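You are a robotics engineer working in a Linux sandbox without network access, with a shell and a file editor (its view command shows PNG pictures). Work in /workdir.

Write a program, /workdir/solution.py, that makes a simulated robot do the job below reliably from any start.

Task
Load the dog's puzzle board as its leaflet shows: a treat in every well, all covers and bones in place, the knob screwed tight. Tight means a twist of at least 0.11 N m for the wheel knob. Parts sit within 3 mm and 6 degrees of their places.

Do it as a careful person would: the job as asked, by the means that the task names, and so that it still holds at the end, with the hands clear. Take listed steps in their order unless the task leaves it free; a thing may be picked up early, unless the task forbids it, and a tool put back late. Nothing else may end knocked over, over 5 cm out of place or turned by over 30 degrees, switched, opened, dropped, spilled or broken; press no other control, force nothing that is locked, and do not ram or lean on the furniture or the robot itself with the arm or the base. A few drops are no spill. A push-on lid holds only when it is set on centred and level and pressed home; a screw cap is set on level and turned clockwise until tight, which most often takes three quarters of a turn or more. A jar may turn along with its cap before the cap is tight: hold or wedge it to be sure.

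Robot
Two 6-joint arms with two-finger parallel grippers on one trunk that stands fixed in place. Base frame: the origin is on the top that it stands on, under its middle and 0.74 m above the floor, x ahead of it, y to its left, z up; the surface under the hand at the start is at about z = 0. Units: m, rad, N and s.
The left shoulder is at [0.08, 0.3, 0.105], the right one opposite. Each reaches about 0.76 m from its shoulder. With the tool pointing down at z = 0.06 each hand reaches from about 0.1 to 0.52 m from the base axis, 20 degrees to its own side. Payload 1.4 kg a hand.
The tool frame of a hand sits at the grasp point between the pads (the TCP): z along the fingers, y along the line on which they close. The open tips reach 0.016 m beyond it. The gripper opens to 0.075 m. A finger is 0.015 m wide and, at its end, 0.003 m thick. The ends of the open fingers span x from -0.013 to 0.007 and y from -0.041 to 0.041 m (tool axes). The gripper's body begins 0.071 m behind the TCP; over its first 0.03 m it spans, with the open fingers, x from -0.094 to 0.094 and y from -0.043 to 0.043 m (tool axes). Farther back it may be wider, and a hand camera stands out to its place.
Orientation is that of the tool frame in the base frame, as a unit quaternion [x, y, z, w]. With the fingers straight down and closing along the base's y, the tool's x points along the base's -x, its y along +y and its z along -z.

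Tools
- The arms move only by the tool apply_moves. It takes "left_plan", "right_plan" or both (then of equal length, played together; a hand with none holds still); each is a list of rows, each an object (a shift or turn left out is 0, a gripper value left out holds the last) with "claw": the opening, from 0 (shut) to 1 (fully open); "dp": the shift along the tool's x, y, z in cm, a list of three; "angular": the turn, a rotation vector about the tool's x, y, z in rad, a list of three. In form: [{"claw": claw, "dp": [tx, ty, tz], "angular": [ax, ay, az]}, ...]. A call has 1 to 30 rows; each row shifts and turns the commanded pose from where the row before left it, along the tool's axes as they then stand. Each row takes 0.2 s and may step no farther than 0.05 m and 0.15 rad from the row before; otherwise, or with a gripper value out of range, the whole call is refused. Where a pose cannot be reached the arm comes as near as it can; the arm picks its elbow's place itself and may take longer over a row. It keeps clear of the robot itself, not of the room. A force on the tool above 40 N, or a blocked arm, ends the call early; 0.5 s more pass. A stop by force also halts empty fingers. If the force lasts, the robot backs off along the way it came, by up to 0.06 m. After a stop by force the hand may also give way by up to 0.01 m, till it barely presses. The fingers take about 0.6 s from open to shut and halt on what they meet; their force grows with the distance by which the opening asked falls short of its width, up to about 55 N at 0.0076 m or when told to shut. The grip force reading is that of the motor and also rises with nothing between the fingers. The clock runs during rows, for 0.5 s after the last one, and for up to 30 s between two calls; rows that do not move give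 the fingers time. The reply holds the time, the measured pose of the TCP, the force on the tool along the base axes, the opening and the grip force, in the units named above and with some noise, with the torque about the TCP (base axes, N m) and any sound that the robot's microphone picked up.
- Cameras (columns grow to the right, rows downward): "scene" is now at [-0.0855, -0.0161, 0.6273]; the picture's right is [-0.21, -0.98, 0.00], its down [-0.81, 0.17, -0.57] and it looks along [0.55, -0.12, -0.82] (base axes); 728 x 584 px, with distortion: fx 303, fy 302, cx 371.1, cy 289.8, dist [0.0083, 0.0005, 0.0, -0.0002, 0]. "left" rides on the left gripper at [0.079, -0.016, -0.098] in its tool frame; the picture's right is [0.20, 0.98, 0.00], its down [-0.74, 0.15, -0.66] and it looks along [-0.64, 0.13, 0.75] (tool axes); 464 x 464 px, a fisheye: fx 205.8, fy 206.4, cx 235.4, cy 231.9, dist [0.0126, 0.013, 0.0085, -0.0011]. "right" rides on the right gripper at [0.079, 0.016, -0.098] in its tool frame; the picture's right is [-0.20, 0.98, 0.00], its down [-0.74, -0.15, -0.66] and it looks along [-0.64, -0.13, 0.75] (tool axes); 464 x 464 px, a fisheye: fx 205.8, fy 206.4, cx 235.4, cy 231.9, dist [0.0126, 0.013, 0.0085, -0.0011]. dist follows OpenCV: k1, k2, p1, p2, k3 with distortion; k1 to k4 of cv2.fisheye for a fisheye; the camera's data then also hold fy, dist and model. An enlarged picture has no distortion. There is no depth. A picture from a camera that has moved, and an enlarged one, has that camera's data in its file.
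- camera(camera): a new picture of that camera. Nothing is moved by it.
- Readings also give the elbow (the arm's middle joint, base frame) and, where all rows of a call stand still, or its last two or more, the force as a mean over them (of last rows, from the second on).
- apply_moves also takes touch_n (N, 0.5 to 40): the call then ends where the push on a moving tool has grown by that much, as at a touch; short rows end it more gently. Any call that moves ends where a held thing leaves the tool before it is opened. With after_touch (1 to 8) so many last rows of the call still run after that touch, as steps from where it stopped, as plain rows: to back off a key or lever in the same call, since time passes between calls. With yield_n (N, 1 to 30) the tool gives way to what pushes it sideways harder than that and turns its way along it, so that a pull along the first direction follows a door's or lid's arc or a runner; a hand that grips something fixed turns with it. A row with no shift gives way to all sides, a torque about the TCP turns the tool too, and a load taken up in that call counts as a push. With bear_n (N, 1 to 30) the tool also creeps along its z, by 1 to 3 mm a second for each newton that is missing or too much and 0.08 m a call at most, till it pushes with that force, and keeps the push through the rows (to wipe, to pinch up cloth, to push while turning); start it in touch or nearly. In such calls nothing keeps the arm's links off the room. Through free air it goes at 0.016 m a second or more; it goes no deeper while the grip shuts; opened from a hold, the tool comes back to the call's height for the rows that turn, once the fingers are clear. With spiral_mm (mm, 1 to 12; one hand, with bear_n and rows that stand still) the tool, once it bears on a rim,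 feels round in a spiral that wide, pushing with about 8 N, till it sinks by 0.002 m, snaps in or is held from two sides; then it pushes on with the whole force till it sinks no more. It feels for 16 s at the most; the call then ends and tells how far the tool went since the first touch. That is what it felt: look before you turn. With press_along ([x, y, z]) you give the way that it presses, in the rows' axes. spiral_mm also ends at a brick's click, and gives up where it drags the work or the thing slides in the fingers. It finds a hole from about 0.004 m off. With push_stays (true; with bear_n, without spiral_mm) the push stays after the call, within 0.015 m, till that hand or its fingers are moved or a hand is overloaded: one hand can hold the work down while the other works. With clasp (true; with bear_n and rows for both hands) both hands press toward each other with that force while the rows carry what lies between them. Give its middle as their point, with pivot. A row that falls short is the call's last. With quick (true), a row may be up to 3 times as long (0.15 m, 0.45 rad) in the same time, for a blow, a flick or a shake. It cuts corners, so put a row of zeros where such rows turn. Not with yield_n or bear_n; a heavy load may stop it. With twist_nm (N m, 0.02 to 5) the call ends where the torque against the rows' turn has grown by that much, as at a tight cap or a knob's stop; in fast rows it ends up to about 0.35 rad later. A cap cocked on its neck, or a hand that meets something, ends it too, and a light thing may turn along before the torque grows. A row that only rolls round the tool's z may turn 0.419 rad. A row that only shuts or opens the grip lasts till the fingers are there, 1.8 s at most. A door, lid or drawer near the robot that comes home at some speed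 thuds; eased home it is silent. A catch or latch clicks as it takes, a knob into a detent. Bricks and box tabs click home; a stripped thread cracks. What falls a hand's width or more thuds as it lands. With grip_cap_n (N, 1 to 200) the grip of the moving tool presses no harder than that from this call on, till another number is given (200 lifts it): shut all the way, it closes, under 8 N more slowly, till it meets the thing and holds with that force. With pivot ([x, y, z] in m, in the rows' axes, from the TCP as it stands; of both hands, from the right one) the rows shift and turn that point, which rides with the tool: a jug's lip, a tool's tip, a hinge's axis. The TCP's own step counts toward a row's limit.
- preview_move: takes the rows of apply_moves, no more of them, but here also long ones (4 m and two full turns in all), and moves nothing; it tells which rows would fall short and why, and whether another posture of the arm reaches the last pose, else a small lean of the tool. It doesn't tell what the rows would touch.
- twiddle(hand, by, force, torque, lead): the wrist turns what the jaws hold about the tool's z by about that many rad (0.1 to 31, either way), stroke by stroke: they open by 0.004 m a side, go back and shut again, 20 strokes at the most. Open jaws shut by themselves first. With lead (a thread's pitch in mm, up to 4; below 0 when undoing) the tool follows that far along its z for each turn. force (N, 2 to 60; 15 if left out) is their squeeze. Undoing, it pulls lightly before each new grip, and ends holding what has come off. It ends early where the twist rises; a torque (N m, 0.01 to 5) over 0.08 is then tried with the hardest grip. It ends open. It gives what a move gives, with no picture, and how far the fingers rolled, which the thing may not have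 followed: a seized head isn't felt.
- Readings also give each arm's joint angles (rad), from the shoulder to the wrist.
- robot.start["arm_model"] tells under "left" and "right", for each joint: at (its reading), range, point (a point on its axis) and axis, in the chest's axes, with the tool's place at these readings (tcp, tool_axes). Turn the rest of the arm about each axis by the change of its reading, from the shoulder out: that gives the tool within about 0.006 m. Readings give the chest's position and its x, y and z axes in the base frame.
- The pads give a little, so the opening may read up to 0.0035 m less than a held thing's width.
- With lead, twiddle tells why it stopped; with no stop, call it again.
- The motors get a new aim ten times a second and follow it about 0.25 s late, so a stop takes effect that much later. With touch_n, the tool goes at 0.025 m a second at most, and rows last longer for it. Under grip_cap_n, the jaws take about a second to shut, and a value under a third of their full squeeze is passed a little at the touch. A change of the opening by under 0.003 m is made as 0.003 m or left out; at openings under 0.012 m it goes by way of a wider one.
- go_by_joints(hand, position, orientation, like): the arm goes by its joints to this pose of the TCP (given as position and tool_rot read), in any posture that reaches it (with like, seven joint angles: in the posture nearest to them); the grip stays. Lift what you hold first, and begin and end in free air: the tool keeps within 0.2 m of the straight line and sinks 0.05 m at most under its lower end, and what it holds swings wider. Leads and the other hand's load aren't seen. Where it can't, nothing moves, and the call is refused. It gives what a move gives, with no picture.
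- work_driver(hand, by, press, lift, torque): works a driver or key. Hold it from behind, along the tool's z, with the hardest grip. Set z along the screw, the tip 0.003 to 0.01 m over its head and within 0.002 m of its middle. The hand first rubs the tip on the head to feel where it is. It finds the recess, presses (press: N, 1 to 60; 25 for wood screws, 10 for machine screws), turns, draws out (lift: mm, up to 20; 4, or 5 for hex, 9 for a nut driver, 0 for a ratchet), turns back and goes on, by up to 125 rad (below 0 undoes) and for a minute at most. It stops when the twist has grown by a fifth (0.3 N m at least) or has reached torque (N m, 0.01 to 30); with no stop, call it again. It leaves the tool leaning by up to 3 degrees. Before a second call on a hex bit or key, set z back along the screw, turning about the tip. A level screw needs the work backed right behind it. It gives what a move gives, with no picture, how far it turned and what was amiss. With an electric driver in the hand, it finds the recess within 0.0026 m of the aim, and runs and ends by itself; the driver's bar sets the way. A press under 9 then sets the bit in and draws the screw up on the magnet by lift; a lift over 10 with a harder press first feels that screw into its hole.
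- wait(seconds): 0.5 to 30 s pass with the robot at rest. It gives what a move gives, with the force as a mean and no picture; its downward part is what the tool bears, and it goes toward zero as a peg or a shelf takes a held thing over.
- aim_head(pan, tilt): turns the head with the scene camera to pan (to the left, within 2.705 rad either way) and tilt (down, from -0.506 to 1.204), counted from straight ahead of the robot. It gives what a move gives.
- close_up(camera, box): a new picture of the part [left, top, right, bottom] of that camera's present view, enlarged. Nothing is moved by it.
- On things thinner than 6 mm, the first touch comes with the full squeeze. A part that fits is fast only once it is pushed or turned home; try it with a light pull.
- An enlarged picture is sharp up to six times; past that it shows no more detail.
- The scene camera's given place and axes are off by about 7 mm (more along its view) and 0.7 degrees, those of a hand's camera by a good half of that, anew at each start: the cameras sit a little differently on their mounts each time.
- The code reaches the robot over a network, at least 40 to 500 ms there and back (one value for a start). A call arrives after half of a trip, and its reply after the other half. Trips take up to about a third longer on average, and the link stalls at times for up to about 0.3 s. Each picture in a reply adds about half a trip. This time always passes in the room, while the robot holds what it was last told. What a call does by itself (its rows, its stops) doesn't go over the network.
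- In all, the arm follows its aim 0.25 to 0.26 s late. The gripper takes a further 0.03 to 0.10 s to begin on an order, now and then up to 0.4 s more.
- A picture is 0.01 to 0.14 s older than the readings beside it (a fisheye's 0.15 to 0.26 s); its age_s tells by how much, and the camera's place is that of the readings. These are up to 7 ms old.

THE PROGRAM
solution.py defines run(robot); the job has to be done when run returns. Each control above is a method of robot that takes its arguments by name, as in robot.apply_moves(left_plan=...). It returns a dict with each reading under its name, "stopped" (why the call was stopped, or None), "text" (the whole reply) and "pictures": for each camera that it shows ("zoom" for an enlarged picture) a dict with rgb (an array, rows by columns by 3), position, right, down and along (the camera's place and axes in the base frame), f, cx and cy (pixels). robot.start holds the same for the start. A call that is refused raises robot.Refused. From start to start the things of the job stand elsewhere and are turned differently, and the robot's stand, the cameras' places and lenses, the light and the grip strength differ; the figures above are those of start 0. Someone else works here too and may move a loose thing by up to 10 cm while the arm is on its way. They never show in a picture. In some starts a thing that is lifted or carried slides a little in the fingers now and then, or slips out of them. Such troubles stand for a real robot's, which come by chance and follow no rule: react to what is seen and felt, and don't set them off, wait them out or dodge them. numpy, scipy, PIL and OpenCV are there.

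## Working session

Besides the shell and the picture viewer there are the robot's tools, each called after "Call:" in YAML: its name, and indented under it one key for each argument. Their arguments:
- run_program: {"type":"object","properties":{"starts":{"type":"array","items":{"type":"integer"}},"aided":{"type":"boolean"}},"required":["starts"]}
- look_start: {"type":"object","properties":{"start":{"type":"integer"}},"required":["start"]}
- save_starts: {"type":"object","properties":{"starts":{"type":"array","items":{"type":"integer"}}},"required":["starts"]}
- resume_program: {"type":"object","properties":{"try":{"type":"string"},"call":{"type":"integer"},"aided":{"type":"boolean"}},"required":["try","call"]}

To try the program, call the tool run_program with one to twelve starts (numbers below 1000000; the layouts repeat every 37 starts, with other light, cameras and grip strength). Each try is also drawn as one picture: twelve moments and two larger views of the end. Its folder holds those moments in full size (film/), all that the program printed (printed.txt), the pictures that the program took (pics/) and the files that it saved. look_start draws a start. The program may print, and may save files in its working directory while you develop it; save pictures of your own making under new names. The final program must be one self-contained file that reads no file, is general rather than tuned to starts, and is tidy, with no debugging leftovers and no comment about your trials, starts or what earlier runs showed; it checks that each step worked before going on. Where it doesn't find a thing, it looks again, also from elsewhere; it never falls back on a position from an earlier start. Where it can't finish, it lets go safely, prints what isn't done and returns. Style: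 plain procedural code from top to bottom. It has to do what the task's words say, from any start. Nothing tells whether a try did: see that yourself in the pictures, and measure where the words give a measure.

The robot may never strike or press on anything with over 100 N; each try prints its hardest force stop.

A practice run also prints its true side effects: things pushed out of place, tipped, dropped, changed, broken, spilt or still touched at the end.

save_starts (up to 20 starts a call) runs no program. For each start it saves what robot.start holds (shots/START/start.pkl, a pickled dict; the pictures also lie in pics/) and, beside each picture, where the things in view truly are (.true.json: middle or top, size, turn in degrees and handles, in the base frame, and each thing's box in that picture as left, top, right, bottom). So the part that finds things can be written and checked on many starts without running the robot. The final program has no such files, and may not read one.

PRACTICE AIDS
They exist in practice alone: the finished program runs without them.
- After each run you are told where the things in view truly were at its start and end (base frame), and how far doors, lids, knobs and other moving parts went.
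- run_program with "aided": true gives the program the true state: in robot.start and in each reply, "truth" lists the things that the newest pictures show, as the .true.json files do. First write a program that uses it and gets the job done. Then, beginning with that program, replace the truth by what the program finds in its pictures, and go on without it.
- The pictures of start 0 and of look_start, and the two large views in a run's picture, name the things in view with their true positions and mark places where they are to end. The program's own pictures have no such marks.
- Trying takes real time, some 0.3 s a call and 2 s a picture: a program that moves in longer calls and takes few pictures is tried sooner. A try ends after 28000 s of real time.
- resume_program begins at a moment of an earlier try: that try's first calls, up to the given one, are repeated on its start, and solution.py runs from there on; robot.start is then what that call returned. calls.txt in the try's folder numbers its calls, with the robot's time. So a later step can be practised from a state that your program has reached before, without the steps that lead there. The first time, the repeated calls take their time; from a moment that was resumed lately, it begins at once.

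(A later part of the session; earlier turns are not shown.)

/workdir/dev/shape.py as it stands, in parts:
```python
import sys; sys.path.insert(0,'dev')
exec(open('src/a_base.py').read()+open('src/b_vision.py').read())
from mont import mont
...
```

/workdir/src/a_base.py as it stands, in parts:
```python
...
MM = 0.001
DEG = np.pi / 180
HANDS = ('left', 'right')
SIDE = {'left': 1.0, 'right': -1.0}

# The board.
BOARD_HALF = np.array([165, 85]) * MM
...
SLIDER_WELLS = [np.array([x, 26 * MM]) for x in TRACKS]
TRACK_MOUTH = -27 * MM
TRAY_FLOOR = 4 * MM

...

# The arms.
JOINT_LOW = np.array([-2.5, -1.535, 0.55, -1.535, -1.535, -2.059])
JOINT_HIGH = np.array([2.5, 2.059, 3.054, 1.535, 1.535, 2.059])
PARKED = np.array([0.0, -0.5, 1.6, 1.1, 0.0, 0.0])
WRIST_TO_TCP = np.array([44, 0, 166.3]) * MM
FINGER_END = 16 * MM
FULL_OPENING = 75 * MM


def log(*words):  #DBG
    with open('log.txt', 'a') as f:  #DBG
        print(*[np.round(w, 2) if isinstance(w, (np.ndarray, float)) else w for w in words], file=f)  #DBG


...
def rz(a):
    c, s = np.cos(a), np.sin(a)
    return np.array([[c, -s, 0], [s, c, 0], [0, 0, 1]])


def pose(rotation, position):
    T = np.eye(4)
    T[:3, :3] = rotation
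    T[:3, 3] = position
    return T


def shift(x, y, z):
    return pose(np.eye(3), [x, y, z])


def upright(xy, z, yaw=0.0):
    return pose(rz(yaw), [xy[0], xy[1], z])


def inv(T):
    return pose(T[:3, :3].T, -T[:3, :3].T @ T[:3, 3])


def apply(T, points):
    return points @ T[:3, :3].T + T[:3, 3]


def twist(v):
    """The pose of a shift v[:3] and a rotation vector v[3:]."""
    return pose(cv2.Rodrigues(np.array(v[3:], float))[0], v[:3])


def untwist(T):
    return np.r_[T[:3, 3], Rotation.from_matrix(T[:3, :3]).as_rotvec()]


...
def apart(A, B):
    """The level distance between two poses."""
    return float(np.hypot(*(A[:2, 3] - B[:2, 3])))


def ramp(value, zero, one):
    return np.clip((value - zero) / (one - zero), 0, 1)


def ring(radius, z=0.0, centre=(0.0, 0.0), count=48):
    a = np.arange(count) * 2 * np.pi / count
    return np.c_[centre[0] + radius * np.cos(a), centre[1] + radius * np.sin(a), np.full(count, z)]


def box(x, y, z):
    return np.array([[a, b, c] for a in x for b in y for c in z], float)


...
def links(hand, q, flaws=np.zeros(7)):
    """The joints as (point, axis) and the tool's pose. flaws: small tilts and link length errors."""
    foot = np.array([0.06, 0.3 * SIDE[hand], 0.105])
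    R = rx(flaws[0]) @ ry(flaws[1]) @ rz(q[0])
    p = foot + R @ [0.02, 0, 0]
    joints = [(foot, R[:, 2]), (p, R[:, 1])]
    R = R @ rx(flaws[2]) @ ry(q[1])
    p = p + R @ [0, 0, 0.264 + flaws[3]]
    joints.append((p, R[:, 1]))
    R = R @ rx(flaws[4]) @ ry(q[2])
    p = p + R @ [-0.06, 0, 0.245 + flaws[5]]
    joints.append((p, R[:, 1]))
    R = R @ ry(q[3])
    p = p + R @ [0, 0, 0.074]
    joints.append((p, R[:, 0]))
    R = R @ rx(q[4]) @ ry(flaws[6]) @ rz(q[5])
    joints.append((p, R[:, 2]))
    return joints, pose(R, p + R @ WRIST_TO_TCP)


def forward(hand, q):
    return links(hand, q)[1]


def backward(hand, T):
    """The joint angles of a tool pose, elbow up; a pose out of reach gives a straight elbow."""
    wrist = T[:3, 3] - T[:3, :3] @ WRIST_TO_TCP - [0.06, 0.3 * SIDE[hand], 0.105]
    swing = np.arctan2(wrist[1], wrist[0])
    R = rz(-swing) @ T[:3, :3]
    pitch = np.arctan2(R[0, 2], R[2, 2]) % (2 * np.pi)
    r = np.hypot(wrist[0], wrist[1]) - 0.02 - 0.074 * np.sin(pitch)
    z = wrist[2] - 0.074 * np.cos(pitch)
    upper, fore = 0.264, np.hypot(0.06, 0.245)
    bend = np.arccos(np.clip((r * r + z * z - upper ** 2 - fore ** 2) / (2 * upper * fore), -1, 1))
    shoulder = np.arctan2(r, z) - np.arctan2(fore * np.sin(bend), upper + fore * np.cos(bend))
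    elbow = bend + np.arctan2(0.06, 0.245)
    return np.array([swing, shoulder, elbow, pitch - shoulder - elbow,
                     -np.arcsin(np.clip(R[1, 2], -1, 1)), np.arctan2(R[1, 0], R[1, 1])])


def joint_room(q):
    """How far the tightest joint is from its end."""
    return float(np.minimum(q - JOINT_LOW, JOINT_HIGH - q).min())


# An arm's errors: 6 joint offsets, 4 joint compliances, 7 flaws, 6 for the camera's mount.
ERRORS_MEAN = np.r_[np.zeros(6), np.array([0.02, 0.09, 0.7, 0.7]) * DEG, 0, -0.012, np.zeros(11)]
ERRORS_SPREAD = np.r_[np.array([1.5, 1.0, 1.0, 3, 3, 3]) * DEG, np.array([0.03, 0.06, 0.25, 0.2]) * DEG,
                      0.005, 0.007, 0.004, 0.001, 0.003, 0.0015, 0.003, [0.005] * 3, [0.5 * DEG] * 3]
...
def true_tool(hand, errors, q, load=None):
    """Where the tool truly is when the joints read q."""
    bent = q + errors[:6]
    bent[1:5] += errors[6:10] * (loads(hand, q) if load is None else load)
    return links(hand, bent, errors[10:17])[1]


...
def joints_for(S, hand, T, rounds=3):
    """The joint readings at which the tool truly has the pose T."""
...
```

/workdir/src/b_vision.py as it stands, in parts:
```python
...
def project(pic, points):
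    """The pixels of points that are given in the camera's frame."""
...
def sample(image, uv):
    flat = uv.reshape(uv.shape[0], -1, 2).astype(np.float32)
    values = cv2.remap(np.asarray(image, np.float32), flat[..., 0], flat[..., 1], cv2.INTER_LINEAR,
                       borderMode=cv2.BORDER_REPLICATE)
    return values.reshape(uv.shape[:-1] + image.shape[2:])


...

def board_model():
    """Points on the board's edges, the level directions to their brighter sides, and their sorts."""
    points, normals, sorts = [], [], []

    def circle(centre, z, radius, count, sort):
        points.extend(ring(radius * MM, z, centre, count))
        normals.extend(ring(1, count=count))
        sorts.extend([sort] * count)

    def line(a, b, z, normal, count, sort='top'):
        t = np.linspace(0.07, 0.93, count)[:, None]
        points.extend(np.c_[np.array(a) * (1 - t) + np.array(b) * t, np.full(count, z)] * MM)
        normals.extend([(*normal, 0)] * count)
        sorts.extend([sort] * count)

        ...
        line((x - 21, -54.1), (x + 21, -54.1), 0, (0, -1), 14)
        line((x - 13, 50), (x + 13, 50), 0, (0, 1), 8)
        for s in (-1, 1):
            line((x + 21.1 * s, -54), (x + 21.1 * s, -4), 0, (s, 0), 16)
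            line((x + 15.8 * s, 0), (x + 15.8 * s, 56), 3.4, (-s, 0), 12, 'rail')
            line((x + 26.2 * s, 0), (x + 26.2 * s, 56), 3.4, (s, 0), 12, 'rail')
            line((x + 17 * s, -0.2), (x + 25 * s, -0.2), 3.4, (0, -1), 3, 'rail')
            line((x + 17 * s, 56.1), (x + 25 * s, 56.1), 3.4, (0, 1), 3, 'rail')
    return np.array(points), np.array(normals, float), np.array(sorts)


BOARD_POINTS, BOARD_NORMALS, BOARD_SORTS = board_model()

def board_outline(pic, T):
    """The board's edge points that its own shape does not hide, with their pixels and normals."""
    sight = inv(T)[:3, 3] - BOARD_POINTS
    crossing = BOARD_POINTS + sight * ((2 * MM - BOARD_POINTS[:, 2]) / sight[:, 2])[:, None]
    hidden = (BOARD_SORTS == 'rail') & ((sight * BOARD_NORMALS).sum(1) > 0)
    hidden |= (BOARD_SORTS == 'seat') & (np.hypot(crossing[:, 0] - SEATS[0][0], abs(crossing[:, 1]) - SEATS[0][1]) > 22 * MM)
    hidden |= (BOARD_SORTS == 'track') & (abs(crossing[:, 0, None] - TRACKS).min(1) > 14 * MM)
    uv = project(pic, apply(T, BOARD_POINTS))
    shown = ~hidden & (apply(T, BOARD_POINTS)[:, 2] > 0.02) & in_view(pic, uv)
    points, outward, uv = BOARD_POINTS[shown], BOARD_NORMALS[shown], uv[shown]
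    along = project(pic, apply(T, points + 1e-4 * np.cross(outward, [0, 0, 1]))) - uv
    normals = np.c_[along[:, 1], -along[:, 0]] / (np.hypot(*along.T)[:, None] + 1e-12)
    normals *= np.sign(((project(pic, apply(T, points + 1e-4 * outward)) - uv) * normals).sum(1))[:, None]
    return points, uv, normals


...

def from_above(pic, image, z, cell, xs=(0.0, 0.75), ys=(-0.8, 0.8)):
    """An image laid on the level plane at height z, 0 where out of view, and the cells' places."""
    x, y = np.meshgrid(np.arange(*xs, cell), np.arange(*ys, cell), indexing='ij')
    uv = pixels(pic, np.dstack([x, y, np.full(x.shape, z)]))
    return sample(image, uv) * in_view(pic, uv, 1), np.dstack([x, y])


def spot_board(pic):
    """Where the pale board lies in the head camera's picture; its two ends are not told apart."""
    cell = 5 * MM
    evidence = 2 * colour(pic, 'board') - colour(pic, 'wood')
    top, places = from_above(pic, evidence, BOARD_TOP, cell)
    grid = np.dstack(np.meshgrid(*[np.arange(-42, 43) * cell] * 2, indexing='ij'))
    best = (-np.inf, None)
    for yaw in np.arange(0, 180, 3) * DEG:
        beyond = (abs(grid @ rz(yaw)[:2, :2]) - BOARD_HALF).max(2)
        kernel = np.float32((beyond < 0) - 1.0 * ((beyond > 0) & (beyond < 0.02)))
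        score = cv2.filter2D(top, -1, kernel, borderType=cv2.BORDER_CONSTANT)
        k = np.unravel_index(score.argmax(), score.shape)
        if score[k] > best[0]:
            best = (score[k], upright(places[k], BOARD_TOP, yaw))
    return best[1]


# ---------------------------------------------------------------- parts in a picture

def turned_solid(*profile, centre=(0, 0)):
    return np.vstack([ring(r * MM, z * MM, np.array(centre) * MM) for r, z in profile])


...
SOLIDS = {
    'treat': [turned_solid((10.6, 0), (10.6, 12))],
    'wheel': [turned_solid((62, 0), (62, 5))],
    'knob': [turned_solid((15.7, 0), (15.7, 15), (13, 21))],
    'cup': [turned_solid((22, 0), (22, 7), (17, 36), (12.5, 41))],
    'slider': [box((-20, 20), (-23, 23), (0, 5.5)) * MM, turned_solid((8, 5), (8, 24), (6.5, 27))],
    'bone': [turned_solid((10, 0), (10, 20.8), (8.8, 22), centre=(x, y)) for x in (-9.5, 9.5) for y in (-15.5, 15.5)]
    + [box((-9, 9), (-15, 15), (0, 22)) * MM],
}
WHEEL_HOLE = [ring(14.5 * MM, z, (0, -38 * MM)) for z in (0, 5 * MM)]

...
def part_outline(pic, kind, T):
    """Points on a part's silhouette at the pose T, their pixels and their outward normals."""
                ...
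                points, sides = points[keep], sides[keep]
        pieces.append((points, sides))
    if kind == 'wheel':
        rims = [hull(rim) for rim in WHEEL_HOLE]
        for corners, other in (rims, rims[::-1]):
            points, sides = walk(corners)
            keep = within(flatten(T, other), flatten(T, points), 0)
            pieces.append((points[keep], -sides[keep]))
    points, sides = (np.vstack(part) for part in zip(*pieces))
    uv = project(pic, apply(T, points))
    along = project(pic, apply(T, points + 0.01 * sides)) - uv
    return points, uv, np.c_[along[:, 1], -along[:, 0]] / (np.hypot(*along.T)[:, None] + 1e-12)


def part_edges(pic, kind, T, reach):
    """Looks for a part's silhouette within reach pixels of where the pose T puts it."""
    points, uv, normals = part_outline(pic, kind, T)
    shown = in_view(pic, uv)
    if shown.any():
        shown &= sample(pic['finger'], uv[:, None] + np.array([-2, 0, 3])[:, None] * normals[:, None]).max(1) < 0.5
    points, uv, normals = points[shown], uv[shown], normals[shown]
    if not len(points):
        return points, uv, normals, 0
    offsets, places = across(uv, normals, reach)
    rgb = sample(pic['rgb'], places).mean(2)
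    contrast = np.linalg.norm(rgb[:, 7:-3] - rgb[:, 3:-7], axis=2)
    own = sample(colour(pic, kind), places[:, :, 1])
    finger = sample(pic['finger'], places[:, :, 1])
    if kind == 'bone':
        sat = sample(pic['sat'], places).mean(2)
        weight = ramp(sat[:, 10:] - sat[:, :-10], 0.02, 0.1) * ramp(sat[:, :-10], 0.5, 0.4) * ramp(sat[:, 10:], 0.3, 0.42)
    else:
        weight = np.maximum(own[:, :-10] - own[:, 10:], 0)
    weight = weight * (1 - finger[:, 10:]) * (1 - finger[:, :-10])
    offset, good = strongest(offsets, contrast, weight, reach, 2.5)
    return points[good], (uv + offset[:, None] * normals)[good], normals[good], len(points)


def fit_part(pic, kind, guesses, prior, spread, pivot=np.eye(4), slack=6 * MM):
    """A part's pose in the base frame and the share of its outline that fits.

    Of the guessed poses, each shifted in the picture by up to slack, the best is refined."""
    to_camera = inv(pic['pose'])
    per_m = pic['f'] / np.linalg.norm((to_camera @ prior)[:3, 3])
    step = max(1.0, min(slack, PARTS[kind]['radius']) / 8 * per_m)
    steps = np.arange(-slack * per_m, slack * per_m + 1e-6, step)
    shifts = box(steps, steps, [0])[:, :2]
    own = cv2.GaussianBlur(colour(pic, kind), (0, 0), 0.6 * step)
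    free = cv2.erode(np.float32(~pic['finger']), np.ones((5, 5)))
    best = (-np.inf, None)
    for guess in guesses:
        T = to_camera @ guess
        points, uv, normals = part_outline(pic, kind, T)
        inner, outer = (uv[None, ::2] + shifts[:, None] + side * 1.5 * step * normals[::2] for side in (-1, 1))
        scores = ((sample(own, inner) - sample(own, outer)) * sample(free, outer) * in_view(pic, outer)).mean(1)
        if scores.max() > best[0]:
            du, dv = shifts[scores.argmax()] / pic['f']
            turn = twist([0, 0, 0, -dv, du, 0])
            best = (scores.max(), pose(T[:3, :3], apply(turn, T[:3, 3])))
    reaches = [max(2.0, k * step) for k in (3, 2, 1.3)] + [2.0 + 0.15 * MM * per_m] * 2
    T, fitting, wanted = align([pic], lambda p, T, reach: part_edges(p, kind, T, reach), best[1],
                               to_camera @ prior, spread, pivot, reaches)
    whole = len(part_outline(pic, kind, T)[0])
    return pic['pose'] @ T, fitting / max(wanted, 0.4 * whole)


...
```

View /tmp/a.png

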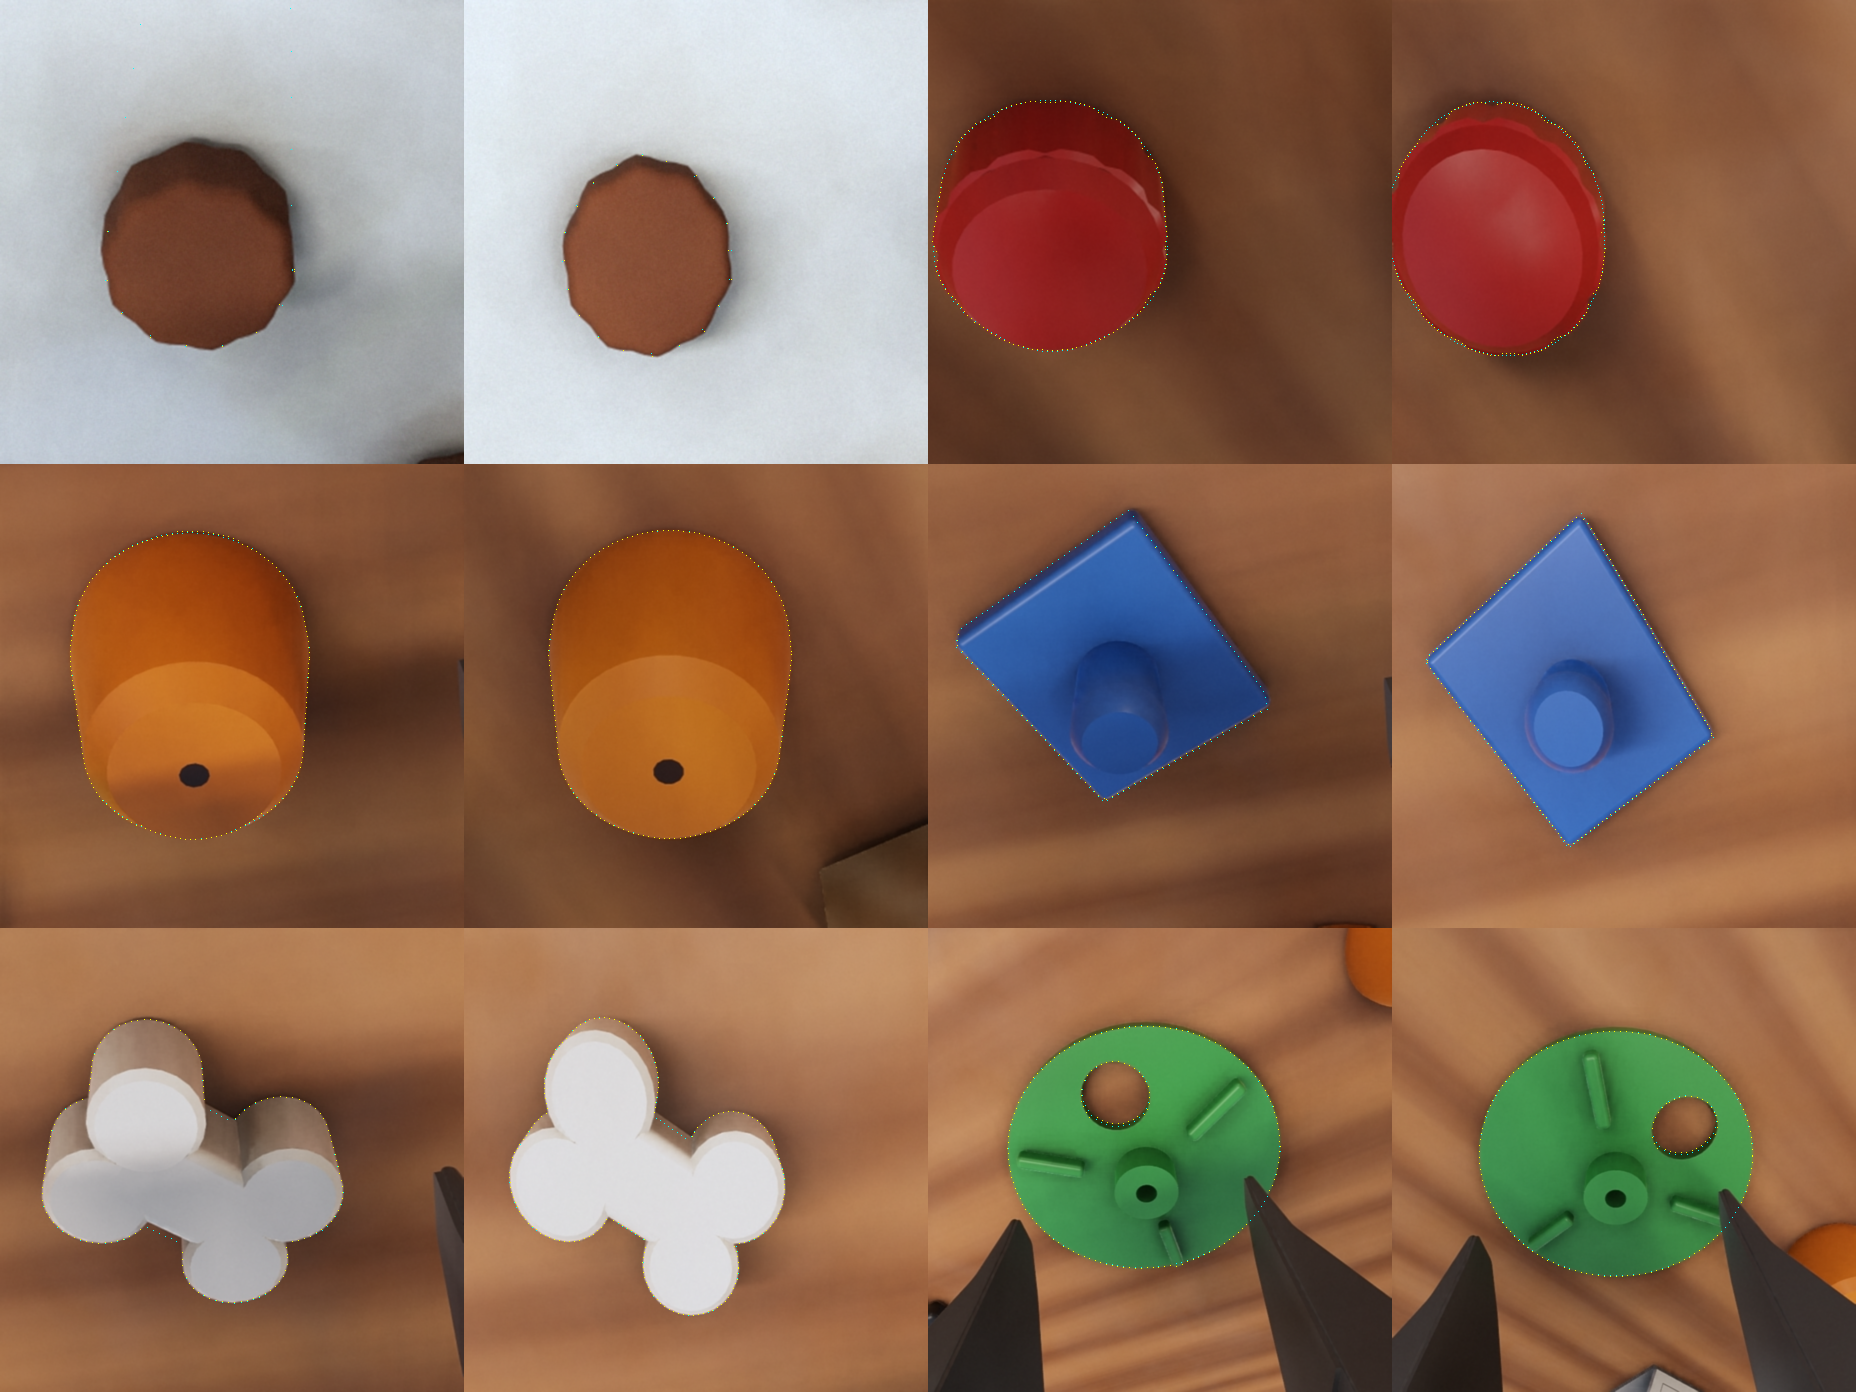

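```bash
cd /workdir; python - <<'E'
import re
a=open('src/a_base.py').read()
a=a[:a.index('# The board.')]+'''# The board and the tray.
BOARD_HALF = np.array([165, 85]) * MM
BOARD_TOP = 32 * MM
POST = np.array([-92, 0]) * MM
POST_TOP = 35 * MM
RECESS = 7 * MM
RAIL_TOP = 3.4 * MM
WELL_RADIUS = 15 * MM
WHEEL_WELLS = [POST + 38 * MM * np.array([np.cos(a), np.sin(a)]) for a in (90 * DEG, 210 * DEG, 330 * DEG)]
SEATS = [np.array([8, y]) * MM for y in (42, -42)]
TRACKS = [68 * MM, 126 * MM]
SLIDER_WELLS = [np.array([x, 26 * MM]) for x in TRACKS]
TRACK_MOUTH = -27 * MM
TRAY_HALF = np.array([100, 95]) * MM
TRAY_FLOOR = 4 * MM
TRAY_RIM = 10 * MM

# The parts. radius and height bound a part, and rough is how far its outline may stray. width is what
# the fingers hold, tip how far above its underside their ends then lie, and force their squeeze.
# period is the turn that leaves it the same (0: round).
PARTS = {
    'treat': dict(count=7, radius=11 * MM, height=12 * MM, rough=0.5 * MM, width=21.5 * MM, tip=4.5 * MM, force=6, period=0),
    'wheel': dict(count=1, radius=62 * MM, height=22 * MM, rough=0.3 * MM, width=26 * MM, tip=9 * MM, force=25, period=2 * np.pi),
    'knob': dict(count=1, radius=16 * MM, height=21 * MM, rough=0.4 * MM, width=31.5 * MM, tip=4 * MM, force=20, period=0),
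    'cup': dict(count=2, radius=22 * MM, height=41 * MM, rough=0.2 * MM, width=40 * MM, tip=18 * MM, force=12, period=0),
    'slider': dict(count=2, radius=30 * MM, height=27 * MM, rough=0.25 * MM, width=16 * MM, tip=14 * MM, force=20, period=np.pi),
    'bone': dict(count=2, radius=28 * MM, height=22 * MM, rough=0.25 * MM, width=50 * MM, tip=11.5 * MM, force=20, period=np.pi),
}

'''+a[a.index('# The arms.'):]
i=a.index('def backward'); j=a.index("# An arm's errors")
a=a[:i]+'''def backward(hand, T):
    """The joint angles of one or many tool poses, elbow up; out of reach gives a straight elbow."""
    R = T[..., :3, :3]
    x, y, z = np.moveaxis(T[..., :3, 3] - R @ WRIST_TO_TCP - FOOT[hand], -1, 0)
    swing = np.arctan2(y, x)
    c, s = np.cos(swing), np.sin(swing)
    beside = c[..., None] * R[..., 1, :] - s[..., None] * R[..., 0, :]
    pitch = np.arctan2(c * R[..., 0, 2] + s * R[..., 1, 2], R[..., 2, 2]) % (2 * np.pi)
    r = np.hypot(x, y) - 0.02 - 0.074 * np.sin(pitch)
    z = z - 0.074 * np.cos(pitch)
    upper, fore = 0.264, np.hypot(0.06, 0.245)
    bend = np.arccos(np.clip((r * r + z * z - upper ** 2 - fore ** 2) / (2 * upper * fore), -1, 1))
    shoulder = np.arctan2(r, z) - np.arctan2(fore * np.sin(bend), upper + fore * np.cos(bend))
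    elbow = bend + np.arctan2(0.06, 0.245)
    return np.stack([swing, shoulder, elbow, pitch - shoulder - elbow,
                     -np.arcsin(np.clip(beside[..., 2], -1, 1)), np.arctan2(beside[..., 0], beside[..., 1])], -1)


def joint_room(q):
    """How far the tightest joint is from its end."""
    return np.minimum(q - JOINT_LOW, JOINT_HIGH - q).min(-1)


'''+a[j:]
a=a.replace("    foot = np.array([0.06, 0.3 * SIDE[hand], 0.105])\n","").replace("p = foot + R","p = FOOT[hand] + R").replace("joints = [(foot,","joints = [(FOOT[hand],")
a=a.replace("# The arms.\n","# The arms.\nFOOT = {hand: np.array([0.06, 0.3 * SIDE[hand], 0.105]) for hand in HANDS}\nMAST = np.array([0.01, 0.0])\n")
a=a.replace('''def shift(x, y, z):
    return pose(np.eye(3), [x, y, z])
''','''def shift(x, y, z):
    return pose(np.eye(3), [x, y, z])


def raised(T, height):
    return shift(0, 0, height) @ T
''')
a=a.replace('''    return points @ T[:3, :3].T + T[:3, 3]
''','''    return points @ T[:3, :3].T + T[:3, 3]


def local(T, xy):
    """Level places in the frame of an upright pose."""
    return (xy - T[:2, 3]) @ T[:2, :2]
''')
a=a.replace('''def ramp(''','''def distance(xy, centre):
    return np.hypot(xy[..., 0] - centre[0], xy[..., 1] - centre[1])


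def ramp(''')
open('src/a_base.py','w').write(a)

b=open('src/b_vision.py').read()
b=b.replace("[turned_solid((10.6, 0), (10.6, 12))]","[turned_solid((10.7, 0), (10.7, 12))]")
b=b.replace("(15.7, 0), (15.7, 15), (13, 21)","(15.8, 0), (15.8, 14), (12, 21)")
b=b.replace("(22, 0), (22, 7), (17, 36), (12.5, 41)","(22, 0), (22, 6.7), (18, 35), (13.3, 41)")
b=b.replace("turned_solid((10, 0), (10, 20.8), (8.8, 22), centre=(x, y)) for x in (-9.5, 9.5) for y in (-15.5, 15.5)]\n    + [box((-9, 9), (-15, 15), (0, 22)) * MM]","turned_solid((10.45, 0), (10.45, 19), (7.8, 22), centre=(x, y)) for x in (-9, 9) for y in (-15, 15)]\n    + [box((-8.2, 8.2), (-15, 15), (0, 21)) * MM]")
b=b.replace("turned_solid((62, 0), (62, 5))","turned_solid((62, 0), (62, 4))").replace("ring(14.5 * MM, z, (0, -38 * MM)) for z in (0, 5 * MM)","ring(14 * MM, z, (0, -38 * MM)) for z in (0, 4 * MM)")
# relief + occlusion
b=b.replace('''def board_model():''','''def relief(xy, margin=0.0):
    """The board's height over its top at places in its frame; what is high counts as wider by margin."""
    y = xy[..., 1]
    aside = np.minimum(abs(xy[..., 0] - TRACKS[0]), abs(xy[..., 0] - TRACKS[1]))
    height = np.where((abs(xy) < BOARD_HALF + np.expand_dims(margin, -1)).all(-1), 0.0, -BOARD_TOP)
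    height[(aside < 21.1 * MM - margin) & (abs(y + 2 * MM) < 52 * MM - margin)] = -RECESS
    for seat in SEATS:
        height[distance(xy, seat) < 22.8 * MM - margin] = -RECESS
    for well, depth in WELLS:
        height[distance(xy, well) < WELL_RADIUS - margin] = -depth
    height[(abs(aside - 21 * MM) < 5.2 * MM + margin) & (abs(y - 28 * MM) < 28 * MM + margin)] = RAIL_TOP
    height[distance(xy, POST) < 4 * MM + margin] = POST_TOP
    return height


def behind_board(eye, points):
    """Which points the board hides from the eye; both are given in its frame."""
    hidden = np.zeros(len(points), bool)
    for level in (-RECESS, 0.0, RAIL_TOP):
        share = (level - points[:, 2]) / (eye[2] - points[:, 2])
        crossing = points[:, :2] + share[:, None] * (eye[:2] - points[:, :2])
        hidden |= (points[:, 2] < level - 0.2 * MM) & (relief(crossing, 0.7 * MM) >= level)
    return hidden


def board_model():''')
i=b.index("    sight = inv(T)[:3, 3] - BOARD_POINTS"); j=b.index("    uv = project(pic, apply(T, BOARD_POINTS))")
b=b[:i]+'''    eye = inv(T)[:3, 3]
    hidden = behind_board(eye, BOARD_POINTS)
    hidden |= (BOARD_POINTS[:, 2] > 0) & (((eye - BOARD_POINTS) * BOARD_NORMALS).sum(1) > 0)
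'''+b[j:]
b=b.replace('''"""Points on the board's edges, the level directions to their brighter sides, and their sorts."""
    points, normals, sorts = [], [], []''','''"""Points on the board's edges and the level directions to their brighter sides."""
    points, normals = [], []''').replace("def circle(centre, z, radius, count, sort):","def circle(centre, z, radius, count):").replace("        sorts.extend([sort] * count)\n","").replace(", count, sort='top'):",", count):")
b=re.sub(r", '(top|seat|track|rail)'\)",")",b)
b=b.replace("np.array(normals, float), np.array(sorts)","np.array(normals, float)").replace("BOARD_POINTS, BOARD_NORMALS, BOARD_SORTS =","BOARD_POINTS, BOARD_NORMALS =")
i=b.index("def spot_board"); j=b.index("# ---------------------------------------------------------------- parts in a picture")
b=b[:i]+'''def spot_slab(pic, evidence, half, z):
    """The pose, up to a half turn, of the rectangle at height z that stands out best in an image."""
    cell = 5 * MM
    top, places = from_above(pic, evidence, z, cell)
    grid = np.dstack(np.meshgrid(*[np.arange(-42, 43) * cell] * 2, indexing='ij'))
    best = (-np.inf, None)
    for yaw in np.arange(0, 180, 3) * DEG:
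        beyond = (abs(grid @ rz(yaw)[:2, :2]) - half).max(2)
        inside, around = beyond < 0, (beyond > 0) & (beyond < 0.02)
        score = cv2.filter2D(top, -1, np.float32(inside / inside.sum() - around / around.sum()),
                             borderType=cv2.BORDER_CONSTANT)
        k = np.unravel_index(score.argmax(), score.shape)
        if score[k] > best[0]:
            best = (score[k], upright(places[k], z, yaw))
    return best[1]


def shadow(pic, solids):
    """An image that is 1 where convex solids, given as points in the base frame, show."""
    image = np.zeros(pic['value'].shape, np.float32)
    for points in solids:
        seen = apply(inv(pic['pose']), points)
        if seen[:, 2].min() > 0.02:
            cv2.fillConvexPoly(image, cv2.convexHull(np.int32(np.round(project(pic, seen)))), 1.0)
    return cv2.dilate(image, np.ones((5, 5)))


'''+b[j:]
b=b.replace('''    points, sides = (np.vstack(part) for part in zip(*pieces))
''','''    points, sides = (np.vstack(part) for part in zip(*pieces))
    if 'board_pose' in pic:
        camera = inv(pic['board_pose']) @ pic['pose']
        keep = ~behind_board(camera[:3, 3], apply(camera @ T, points))
        points, sides = points[keep], sides[keep]
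''')
b=b.replace("[2.0 + 0.15 * MM * per_m] * 2","[1.6 + 1.5 * PARTS[kind]['rough'] * per_m] * 2")
b=b.replace("        points, uv, normals = part_outline(pic, kind, T)\n        inner, outer","        points, uv, normals = part_outline(pic, kind, T)\n        if len(points) < 8:\n            continue\n        inner, outer")
b=b.replace("    best = (-np.inf, None)\n    for guess in guesses:","    best = (-np.inf, to_camera @ prior)\n    for guess in guesses:")
b=b.replace("max(wanted, 0.4 * whole)","max(wanted, 0.4 * whole, 20)")
open('src/b_vision.py','w').write(b.rstrip()+'\n\n\n')
a=open('src/a_base.py').read()
a=a.replace("TRACK_MOUTH = -27 * MM\n","WELLS = [(well, 16 * MM) for well in WHEEL_WELLS] + [(well, 21 * MM) for well in SEATS + SLIDER_WELLS]\nTRACK_MOUTH = -27 * MM\n")
open('src/a_base.py','w').write(a.rstrip()+'\n\n\n')
E
cat > src/c_motion.py <<'E'
# ---------------------------------------------------------------- what is in the way

def hand_points(opening):
    """Points on the hand in the tool's frame, and the extra room that each has to stand for."""
    fingers = [(x, side * (opening / MM / 2 + y), z)
               for z, x_from, x_to, thick in ((16, -7, 6, 3), (8, -13, 7, 4), (0, -19, 7, 5), (-10, -26, 8, 6),
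                                              (-20, -33, 8, 8), (-45, -52, 8, 18))
               for x in np.linspace(x_from, x_to, 4) for y in (0, thick) for side in (-1, 1)]
    body = np.vstack([box(np.linspace(-94, 94, 9), np.linspace(-43, 43, 5), [-71]),
                      box((-90, 94), (-43, 43), [-110]), box((-90, 2), (-45, 45), (-166, -240))])
    return np.vstack([fingers, body]) * MM, np.r_[np.zeros(len(fingers)), np.full(len(body), 12 * MM)]


def ground(S, xy, margin=0.0):
    """The height of table, tray and board at places in the base frame."""
    height = np.maximum(BOARD_TOP + relief(local(S['board'], xy), margin), 0)
    beyond = (abs(local(S['tray'], xy)) - TRAY_HALF).max(-1) - margin
    return np.maximum(height, np.where(beyond > 0, 0, np.where(beyond > -12 * MM - 2 * margin, TRAY_RIM, TRAY_FLOOR)))


def skyline(S, xy, margin, skip=None):
    """The height of all known things but the part skip, each taken as wider by margin."""
    height = ground(S, xy, margin)
    for part in S['parts']:
        if part is not skip:
            shape = PARTS[part['kind']]
            T = S['board'] @ part['place']['rest'] if part['place'] else part['pose']
            off = distance(xy, T[:2, 3]) - margin
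            steps = [(shape['radius'], shape['height'])]
            if part['kind'] in ('wheel', 'slider'):
                steps = [(shape['radius'], 9 * MM), (shape['width'] / 2, shape['height'])]
            for radius, top in steps:
                height = np.where(off < radius, np.maximum(height, T[2, 3] + top), height)
    return height


def intrusion(S, hand, points):
    """For each set of points, how deep it reaches over other people's things or into the robot's own room."""
    xy, z = points[..., :2], points[..., 2]
    cells = (xy - [MAP_X[0], MAP_Y[0]]) / MAP_CELL
    strange = sample(S['clutter'], cells[..., ::-1]) + 15 * MM
    other = FOOT['left' if hand == 'right' else 'right']
    parked = 0.075 - np.hypot(np.maximum(xy[..., 0] - np.where(z > 0.22, 0.33, other[0]), 0), xy[..., 1] - other[1])
    own = np.where(z < 0.2, 0.075 - distance(xy, FOOT[hand]), 0)
    return np.maximum(np.max([strange, 3 * parked, 3 * own, 3 * (0.06 - distance(xy, MAST))], 0).max(-1), 0)


def spread_out(tools, points):
    """The points, given in the tool's frame, at each of many tool poses."""
    return points @ np.swapaxes(tools[:, :3, :3], 1, 2) + tools[:, None, :3, 3]


def strain(S, hand, tools, opening, rise, skip=None):
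    """How awkward each of many tool poses is, with a lift by rise; inf where it can't be had."""
    offsets = S['errors'][hand][:6]
    room = np.minimum(joint_room(backward(hand, tools) - offsets),
                      joint_room(backward(hand, raised(tools, rise)) - offsets))
    cost = np.where(room > 0.05, 8 * np.maximum(0.2 - room, 0), np.inf)
    able = room > 0.05
    if able.any():
        points, extra = hand_points(opening)
        points = spread_out(tools[able], points)
        for margin, price in ((1.5 * MM, np.inf), (4 * MM, 0.7), (9 * MM, 0.5)):
            gap = points[..., 2] - skyline(S, points[..., :2], margin + extra, skip) - extra / 2
            cost[able] += np.where(gap.min(1) < 1 * MM, price, 0)
        depth = intrusion(S, hand, points)
        cost[able] += np.where(depth > 0.06, np.inf, depth / (6 * MM))
    return cost


# ---------------------------------------------------------------- moving an arm

def order(S, control, **arguments):
    """Gives the robot an order and keeps its readings. Tells whether it ran to its end."""
    S['now'] = getattr(S['robot'], control)(**arguments)
    if S['now']['stopped']: log('   STOPPED', control, S['now']['time_s'], S['now']['stopped'])  #DBG
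    if 'sound' in S['now']['text'] or 'heard' in S['now']['text']: log('   TEXT', [l for l in S['now']['text'].split('\n') if 'sound' in l or 'heard' in l])  #DBG
    S['calls'] = S.get('calls', 0) + 1  #DBG
    return not S['now']['stopped']


def reading(S, hand):
    return pose(Rotation.from_quat(S['now'][hand + '_tool_rot']).as_matrix(), S['now'][hand + '_position'])


def joints_now(S, hand):
    return backward(hand, reading(S, hand))


def tool_now(S, hand):
    return true_tool(hand, S['errors'][hand], joints_now(S, hand))


def jaws(S, hand, opening, force=200):
    """Opens or shuts the fingers and gives the width at which they stand."""
    rows = [{'claw': float(np.clip(opening / FULL_OPENING, 0, 1))}, {'dp': [0, 0, 0]}]
    order(S, 'apply_moves', grip_cap_n=force, **{hand + '_plan': rows})
    return S['now'][hand + '_grip_width']


def follow(S, hand, path, opening=None, **options):
    """Takes the arm through a list of joint readings, a row for each, and lets it come to rest."""
    poses = [reading(S, hand)] + [forward(hand, q) for q in path]
    rows = []
    for before, after in zip(poses, poses[1:]):
        step = untwist(inv(before) @ after)
        pieces = int(max(np.linalg.norm(step[:3]) / 0.048, np.linalg.norm(step[3:]) / 0.145)) + 1
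        for k in range(pieces):
            turned = twist(step * k / pieces)[:3, :3]
            rows.append({'dp': (100 * step[:3] @ turned / pieces).tolist(), 'angular': (step[3:] / pieces).tolist()})
    rows += [{'dp': [0, 0, 0]}, {'dp': [0, 0, 0]}]
    if opening is not None:
        rows[0]['claw'] = float(min(opening / FULL_OPENING, 1))
    return all(order(S, 'apply_moves', **{hand + '_plan': rows[k:k + 30]}, **options) for k in range(0, len(rows), 30))


def straight(S, hand, T, pace=10 * MM, **options):
    """Moves the tool in a straight line to the pose T, by pace a row."""
    start = tool_now(S, hand)
    step = untwist(inv(start) @ T)
    count = int(max(np.linalg.norm(step[:3]) / pace, np.linalg.norm(step[3:]) / 0.1)) + 1
    path = [joints_for(S, hand, start @ twist(step * (k + 1) / count)) for k in range(count)]
    return follow(S, hand, [np.clip(q, JOINT_LOW, JOINT_HIGH) for q in path], **options)


def settle(S, hand, T, within=0.7 * MM, tries=4):
    """Moves the tool to the pose T and takes out what the joints' friction leaves."""
    for _ in range(tries):
        if not straight(S, hand, T):
            return False
        now = tool_now(S, hand)
        log('      settle', (now[:3, 3] - T[:3, 3]) / MM, untwist(inv(T) @ now)[3:] / DEG)  #DBG
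        if apart(now, T) < within and abs(now[2, 3] - T[2, 3]) < max(within, 1 * MM):
            break
    return True


def through(hand, corners):
    """Joint readings, a row apart, that lead gently from each of a list of postures to the next."""
    path = []
    for a, b in zip(corners, corners[1:]):
        poses = [forward(hand, q) for q in np.linspace(a, b, 5)]
        steps = np.array([untwist(inv(A) @ B) for A, B in zip(poses, poses[1:])])
        count = int(5 * max(np.linalg.norm(steps[:, :3], axis=1).max() / 0.045,
                            np.linalg.norm(steps[:, 3:], axis=1).max() / 0.14)) + 1
        t = np.arange(1, count + 1) / count
        path += [a + (b - a) * share for share in t - 0.04 * np.sin(2 * np.pi * t)]
    return path


def lifted(S, hand, q, height):
    """The posture q with the tool brought up to at least that height, as nearly as the joints allow."""
    T = true_tool(hand, S['errors'][hand], q)
    if T[2, 3] >= height:
        return q
    return np.clip(joints_for(S, hand, raised(T, height - T[2, 3])), JOINT_LOW + 0.04, JOINT_HIGH - 0.04)


def travel(S, hand, goal, opening=None):
    """Takes the arm to the joint readings goal, as low as is safe for the hand and what it holds."""
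    if S['out'] not in (None, hand):
        park(S, S['out'])
    S['out'] = hand
    part = S['held']
    points, extra = hand_points(opening or S['now'][hand + '_grip_width'])
    if part:
        rim = apply(inv(part['grip']), ring(PARTS[part['kind']]['radius'], count=16))
        points, extra = np.vstack([points, rim]), np.r_[extra, np.full(len(rim), 10 * MM)]
    start = joints_now(S, hand)
    best = (np.inf, None)
    for drawn_in in (0.0, 0.5, 1.0):
        for height in np.arange(0.06, 0.2, 0.015):
            a, b = lifted(S, hand, start, height), lifted(S, hand, goal, height)
            inner = [np.r_[q[0], q[1:4] + drawn_in * (DRAWN_IN - q[1:4]), q[4:]] for q in (a, b)]
            corners = [start]
            for q in (a, *inner, b, goal):
                if abs(q - corners[-1]).max() > 1e-6:
                    corners.append(q)
            postures = np.vstack([np.linspace(p, q, int(abs(q - p).max() / 0.08) + 2)
                                  for p, q in zip(corners, corners[1:] or corners)])
            swept = spread_out(np.array([true_tool(hand, S['errors'][hand], q, np.full(4, 1.0)) for q in postures]), points)
            gap = swept[..., 2] - np.maximum(skyline(S, swept[..., :2], 12 * MM + extra, part), PARTS['cup']['height'])
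            shortfall = np.maximum(18 * MM - gap.min(1), 0) + intrusion(S, hand, swept)
            unavoidable = np.maximum(shortfall[0] - 5 * MM * np.arange(len(postures)),
                                     shortfall[-1] - 5 * MM * np.arange(len(postures))[::-1])
            risk = np.maximum(shortfall - np.maximum(unavoidable, 0), 0).max()
            cost = risk + 0.02 * height + 0.004 * drawn_in
            if cost < best[0]:
                best = (cost, corners, risk, height, drawn_in)
            if risk == 0:
                break
        if best[2] == 0:
            break
    log('    travel', hand, 'risk', best[2] / MM, 'height', best[3], 'in', best[4])  #DBG
    done = follow(S, hand, through(hand, best[1]), opening)
    log('      miss', (reading(S, hand)[:3, 3] - forward(hand, goal)[:3, 3]) / MM, (joints_now(S, hand) - goal) / DEG)  #DBG
    return done


def park(S, hand):
    """Draws the arm up, out of the other arm's way and out of the head camera's view."""
    S['out'] = None
    for _ in range(3):
        start = joints_now(S, hand)
        if abs(start - PARKED).max() < 0.08:
            break
        follow(S, hand, through(hand, [start, lifted(S, hand, start, 0.14), np.r_[start[0], PARKED[1:]], PARKED]))


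E
python - <<'E'
a=open('/workdir/src/a_base.py').read()
a=a.replace("WRIST_TO_TCP =","DRAWN_IN = np.array([0.0, 1.7, 1.44])\nWRIST_TO_TCP =",1)
a=a.replace("FULL_OPENING = 75 * MM\n","FULL_OPENING = 75 * MM\n\n# The part of the table that is searched and mapped.\nMAP_X, MAP_Y, MAP_CELL = (0.0, 0.75), (-0.8, 0.8), 5 * MM\n")
open('/workdir/src/a_base.py','w').write(a)
b=open('/workdir/src/b_vision.py').read()
b=b.replace("xs=(0.0, 0.75), ys=(-0.8, 0.8)","xs=MAP_X, ys=MAP_Y")
open('/workdir/src/b_vision.py','w').write(b)
E
cat > build.sh <<'E'
#!/bin/bash
# build.sh [final] [extra file]
cd /workdir
if [ "$1" = final ]; then cat src/[a-z]_*.py | grep -v '#DBG$' > solution.py; else cat src/[a-z]_*.py $1 > solution.py; fi
python -m pyflakes solution.py 2>/dev/null; python -c "import ast;ast.parse(open('solution.py').read())"; wc -l solution.py
E
chmod +x build.sh
cat > dev/exp4.py <<'E'
def run(robot):
    S=dict(robot=robot,now=robot.start,errors={h:ERRORS_MEAN.copy() for h in HANDS},out=None,held=None)
    t=time.time()
    for h in HANDS:
        park(S,h); log(h,joints_now(S,h)-PARKED,time.time()-t,S['now']['time_s'])
    order(S,'aim_head',pan=0,tilt=1.0)
    pics={c:robot.camera(camera=c) for c in ('scene','left','right')}
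    zoom=[robot.close_up(camera='scene',box=b)['pictures']['zoom'] for b in ([80,130,380,370],[350,130,650,370],[264,180,464,340])]
    pickle.dump(dict(start=robot.start,pics=pics,zoom=zoom,now=S['now']),open('data.pkl','wb'))
E
./build.sh dev/exp4.py; python -c "
exec(open('solution.py').read())
print(forward('left',np.r_[0,DRAWN_IN,0,0])[:3,3])"
```

```text
931 solution.py
[0.28707132 0.3        0.15656322]
```

```bash
cd /workdir; ls src dev; wc -l src/*.py solution.py; tail -12 solution.py
```

```text
dev:
ba.py
chk.py
col.py
exp2.py
exp3.py
exp4.py
fing.py
kfit.py
kfit2.py
kin.py
leaf.py
mont.py
rect.py
shape.py
shape2.py
top.py
vis0.py

src:
a_base.py
b_vision.py
c_motion.py
  259 src/a_base.py
  454 src/b_vision.py
  209 src/c_motion.py
  931 solution.py
 1853 total
        follow(S, hand, through(hand, [start, lifted(S, hand, start, 0.14), np.r_[start[0], PARKED[1:]], PARKED]))


def run(robot):
    S=dict(robot=robot,now=robot.start,errors={h:ERRORS_MEAN.copy() for h in HANDS},out=None,held=None)
    t=time.time()
    for h in HANDS:
        park(S,h); log(h,joints_now(S,h)-PARKED,time.time()-t,S['now']['time_s'])
    order(S,'aim_head',pan=0,tilt=1.0)
    pics={c:robot.camera(camera=c) for c in ('scene','left','right')}
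    zoom=[robot.close_up(camera='scene',box=b)['pictures']['zoom'] for b in ([80,130,380,370],[350,130,650,370],[264,180,464,340])]
    pickle.dump(dict(start=robot.start,pics=pics,zoom=zoom,now=S['now']),open('data.pkl','wb'))
```

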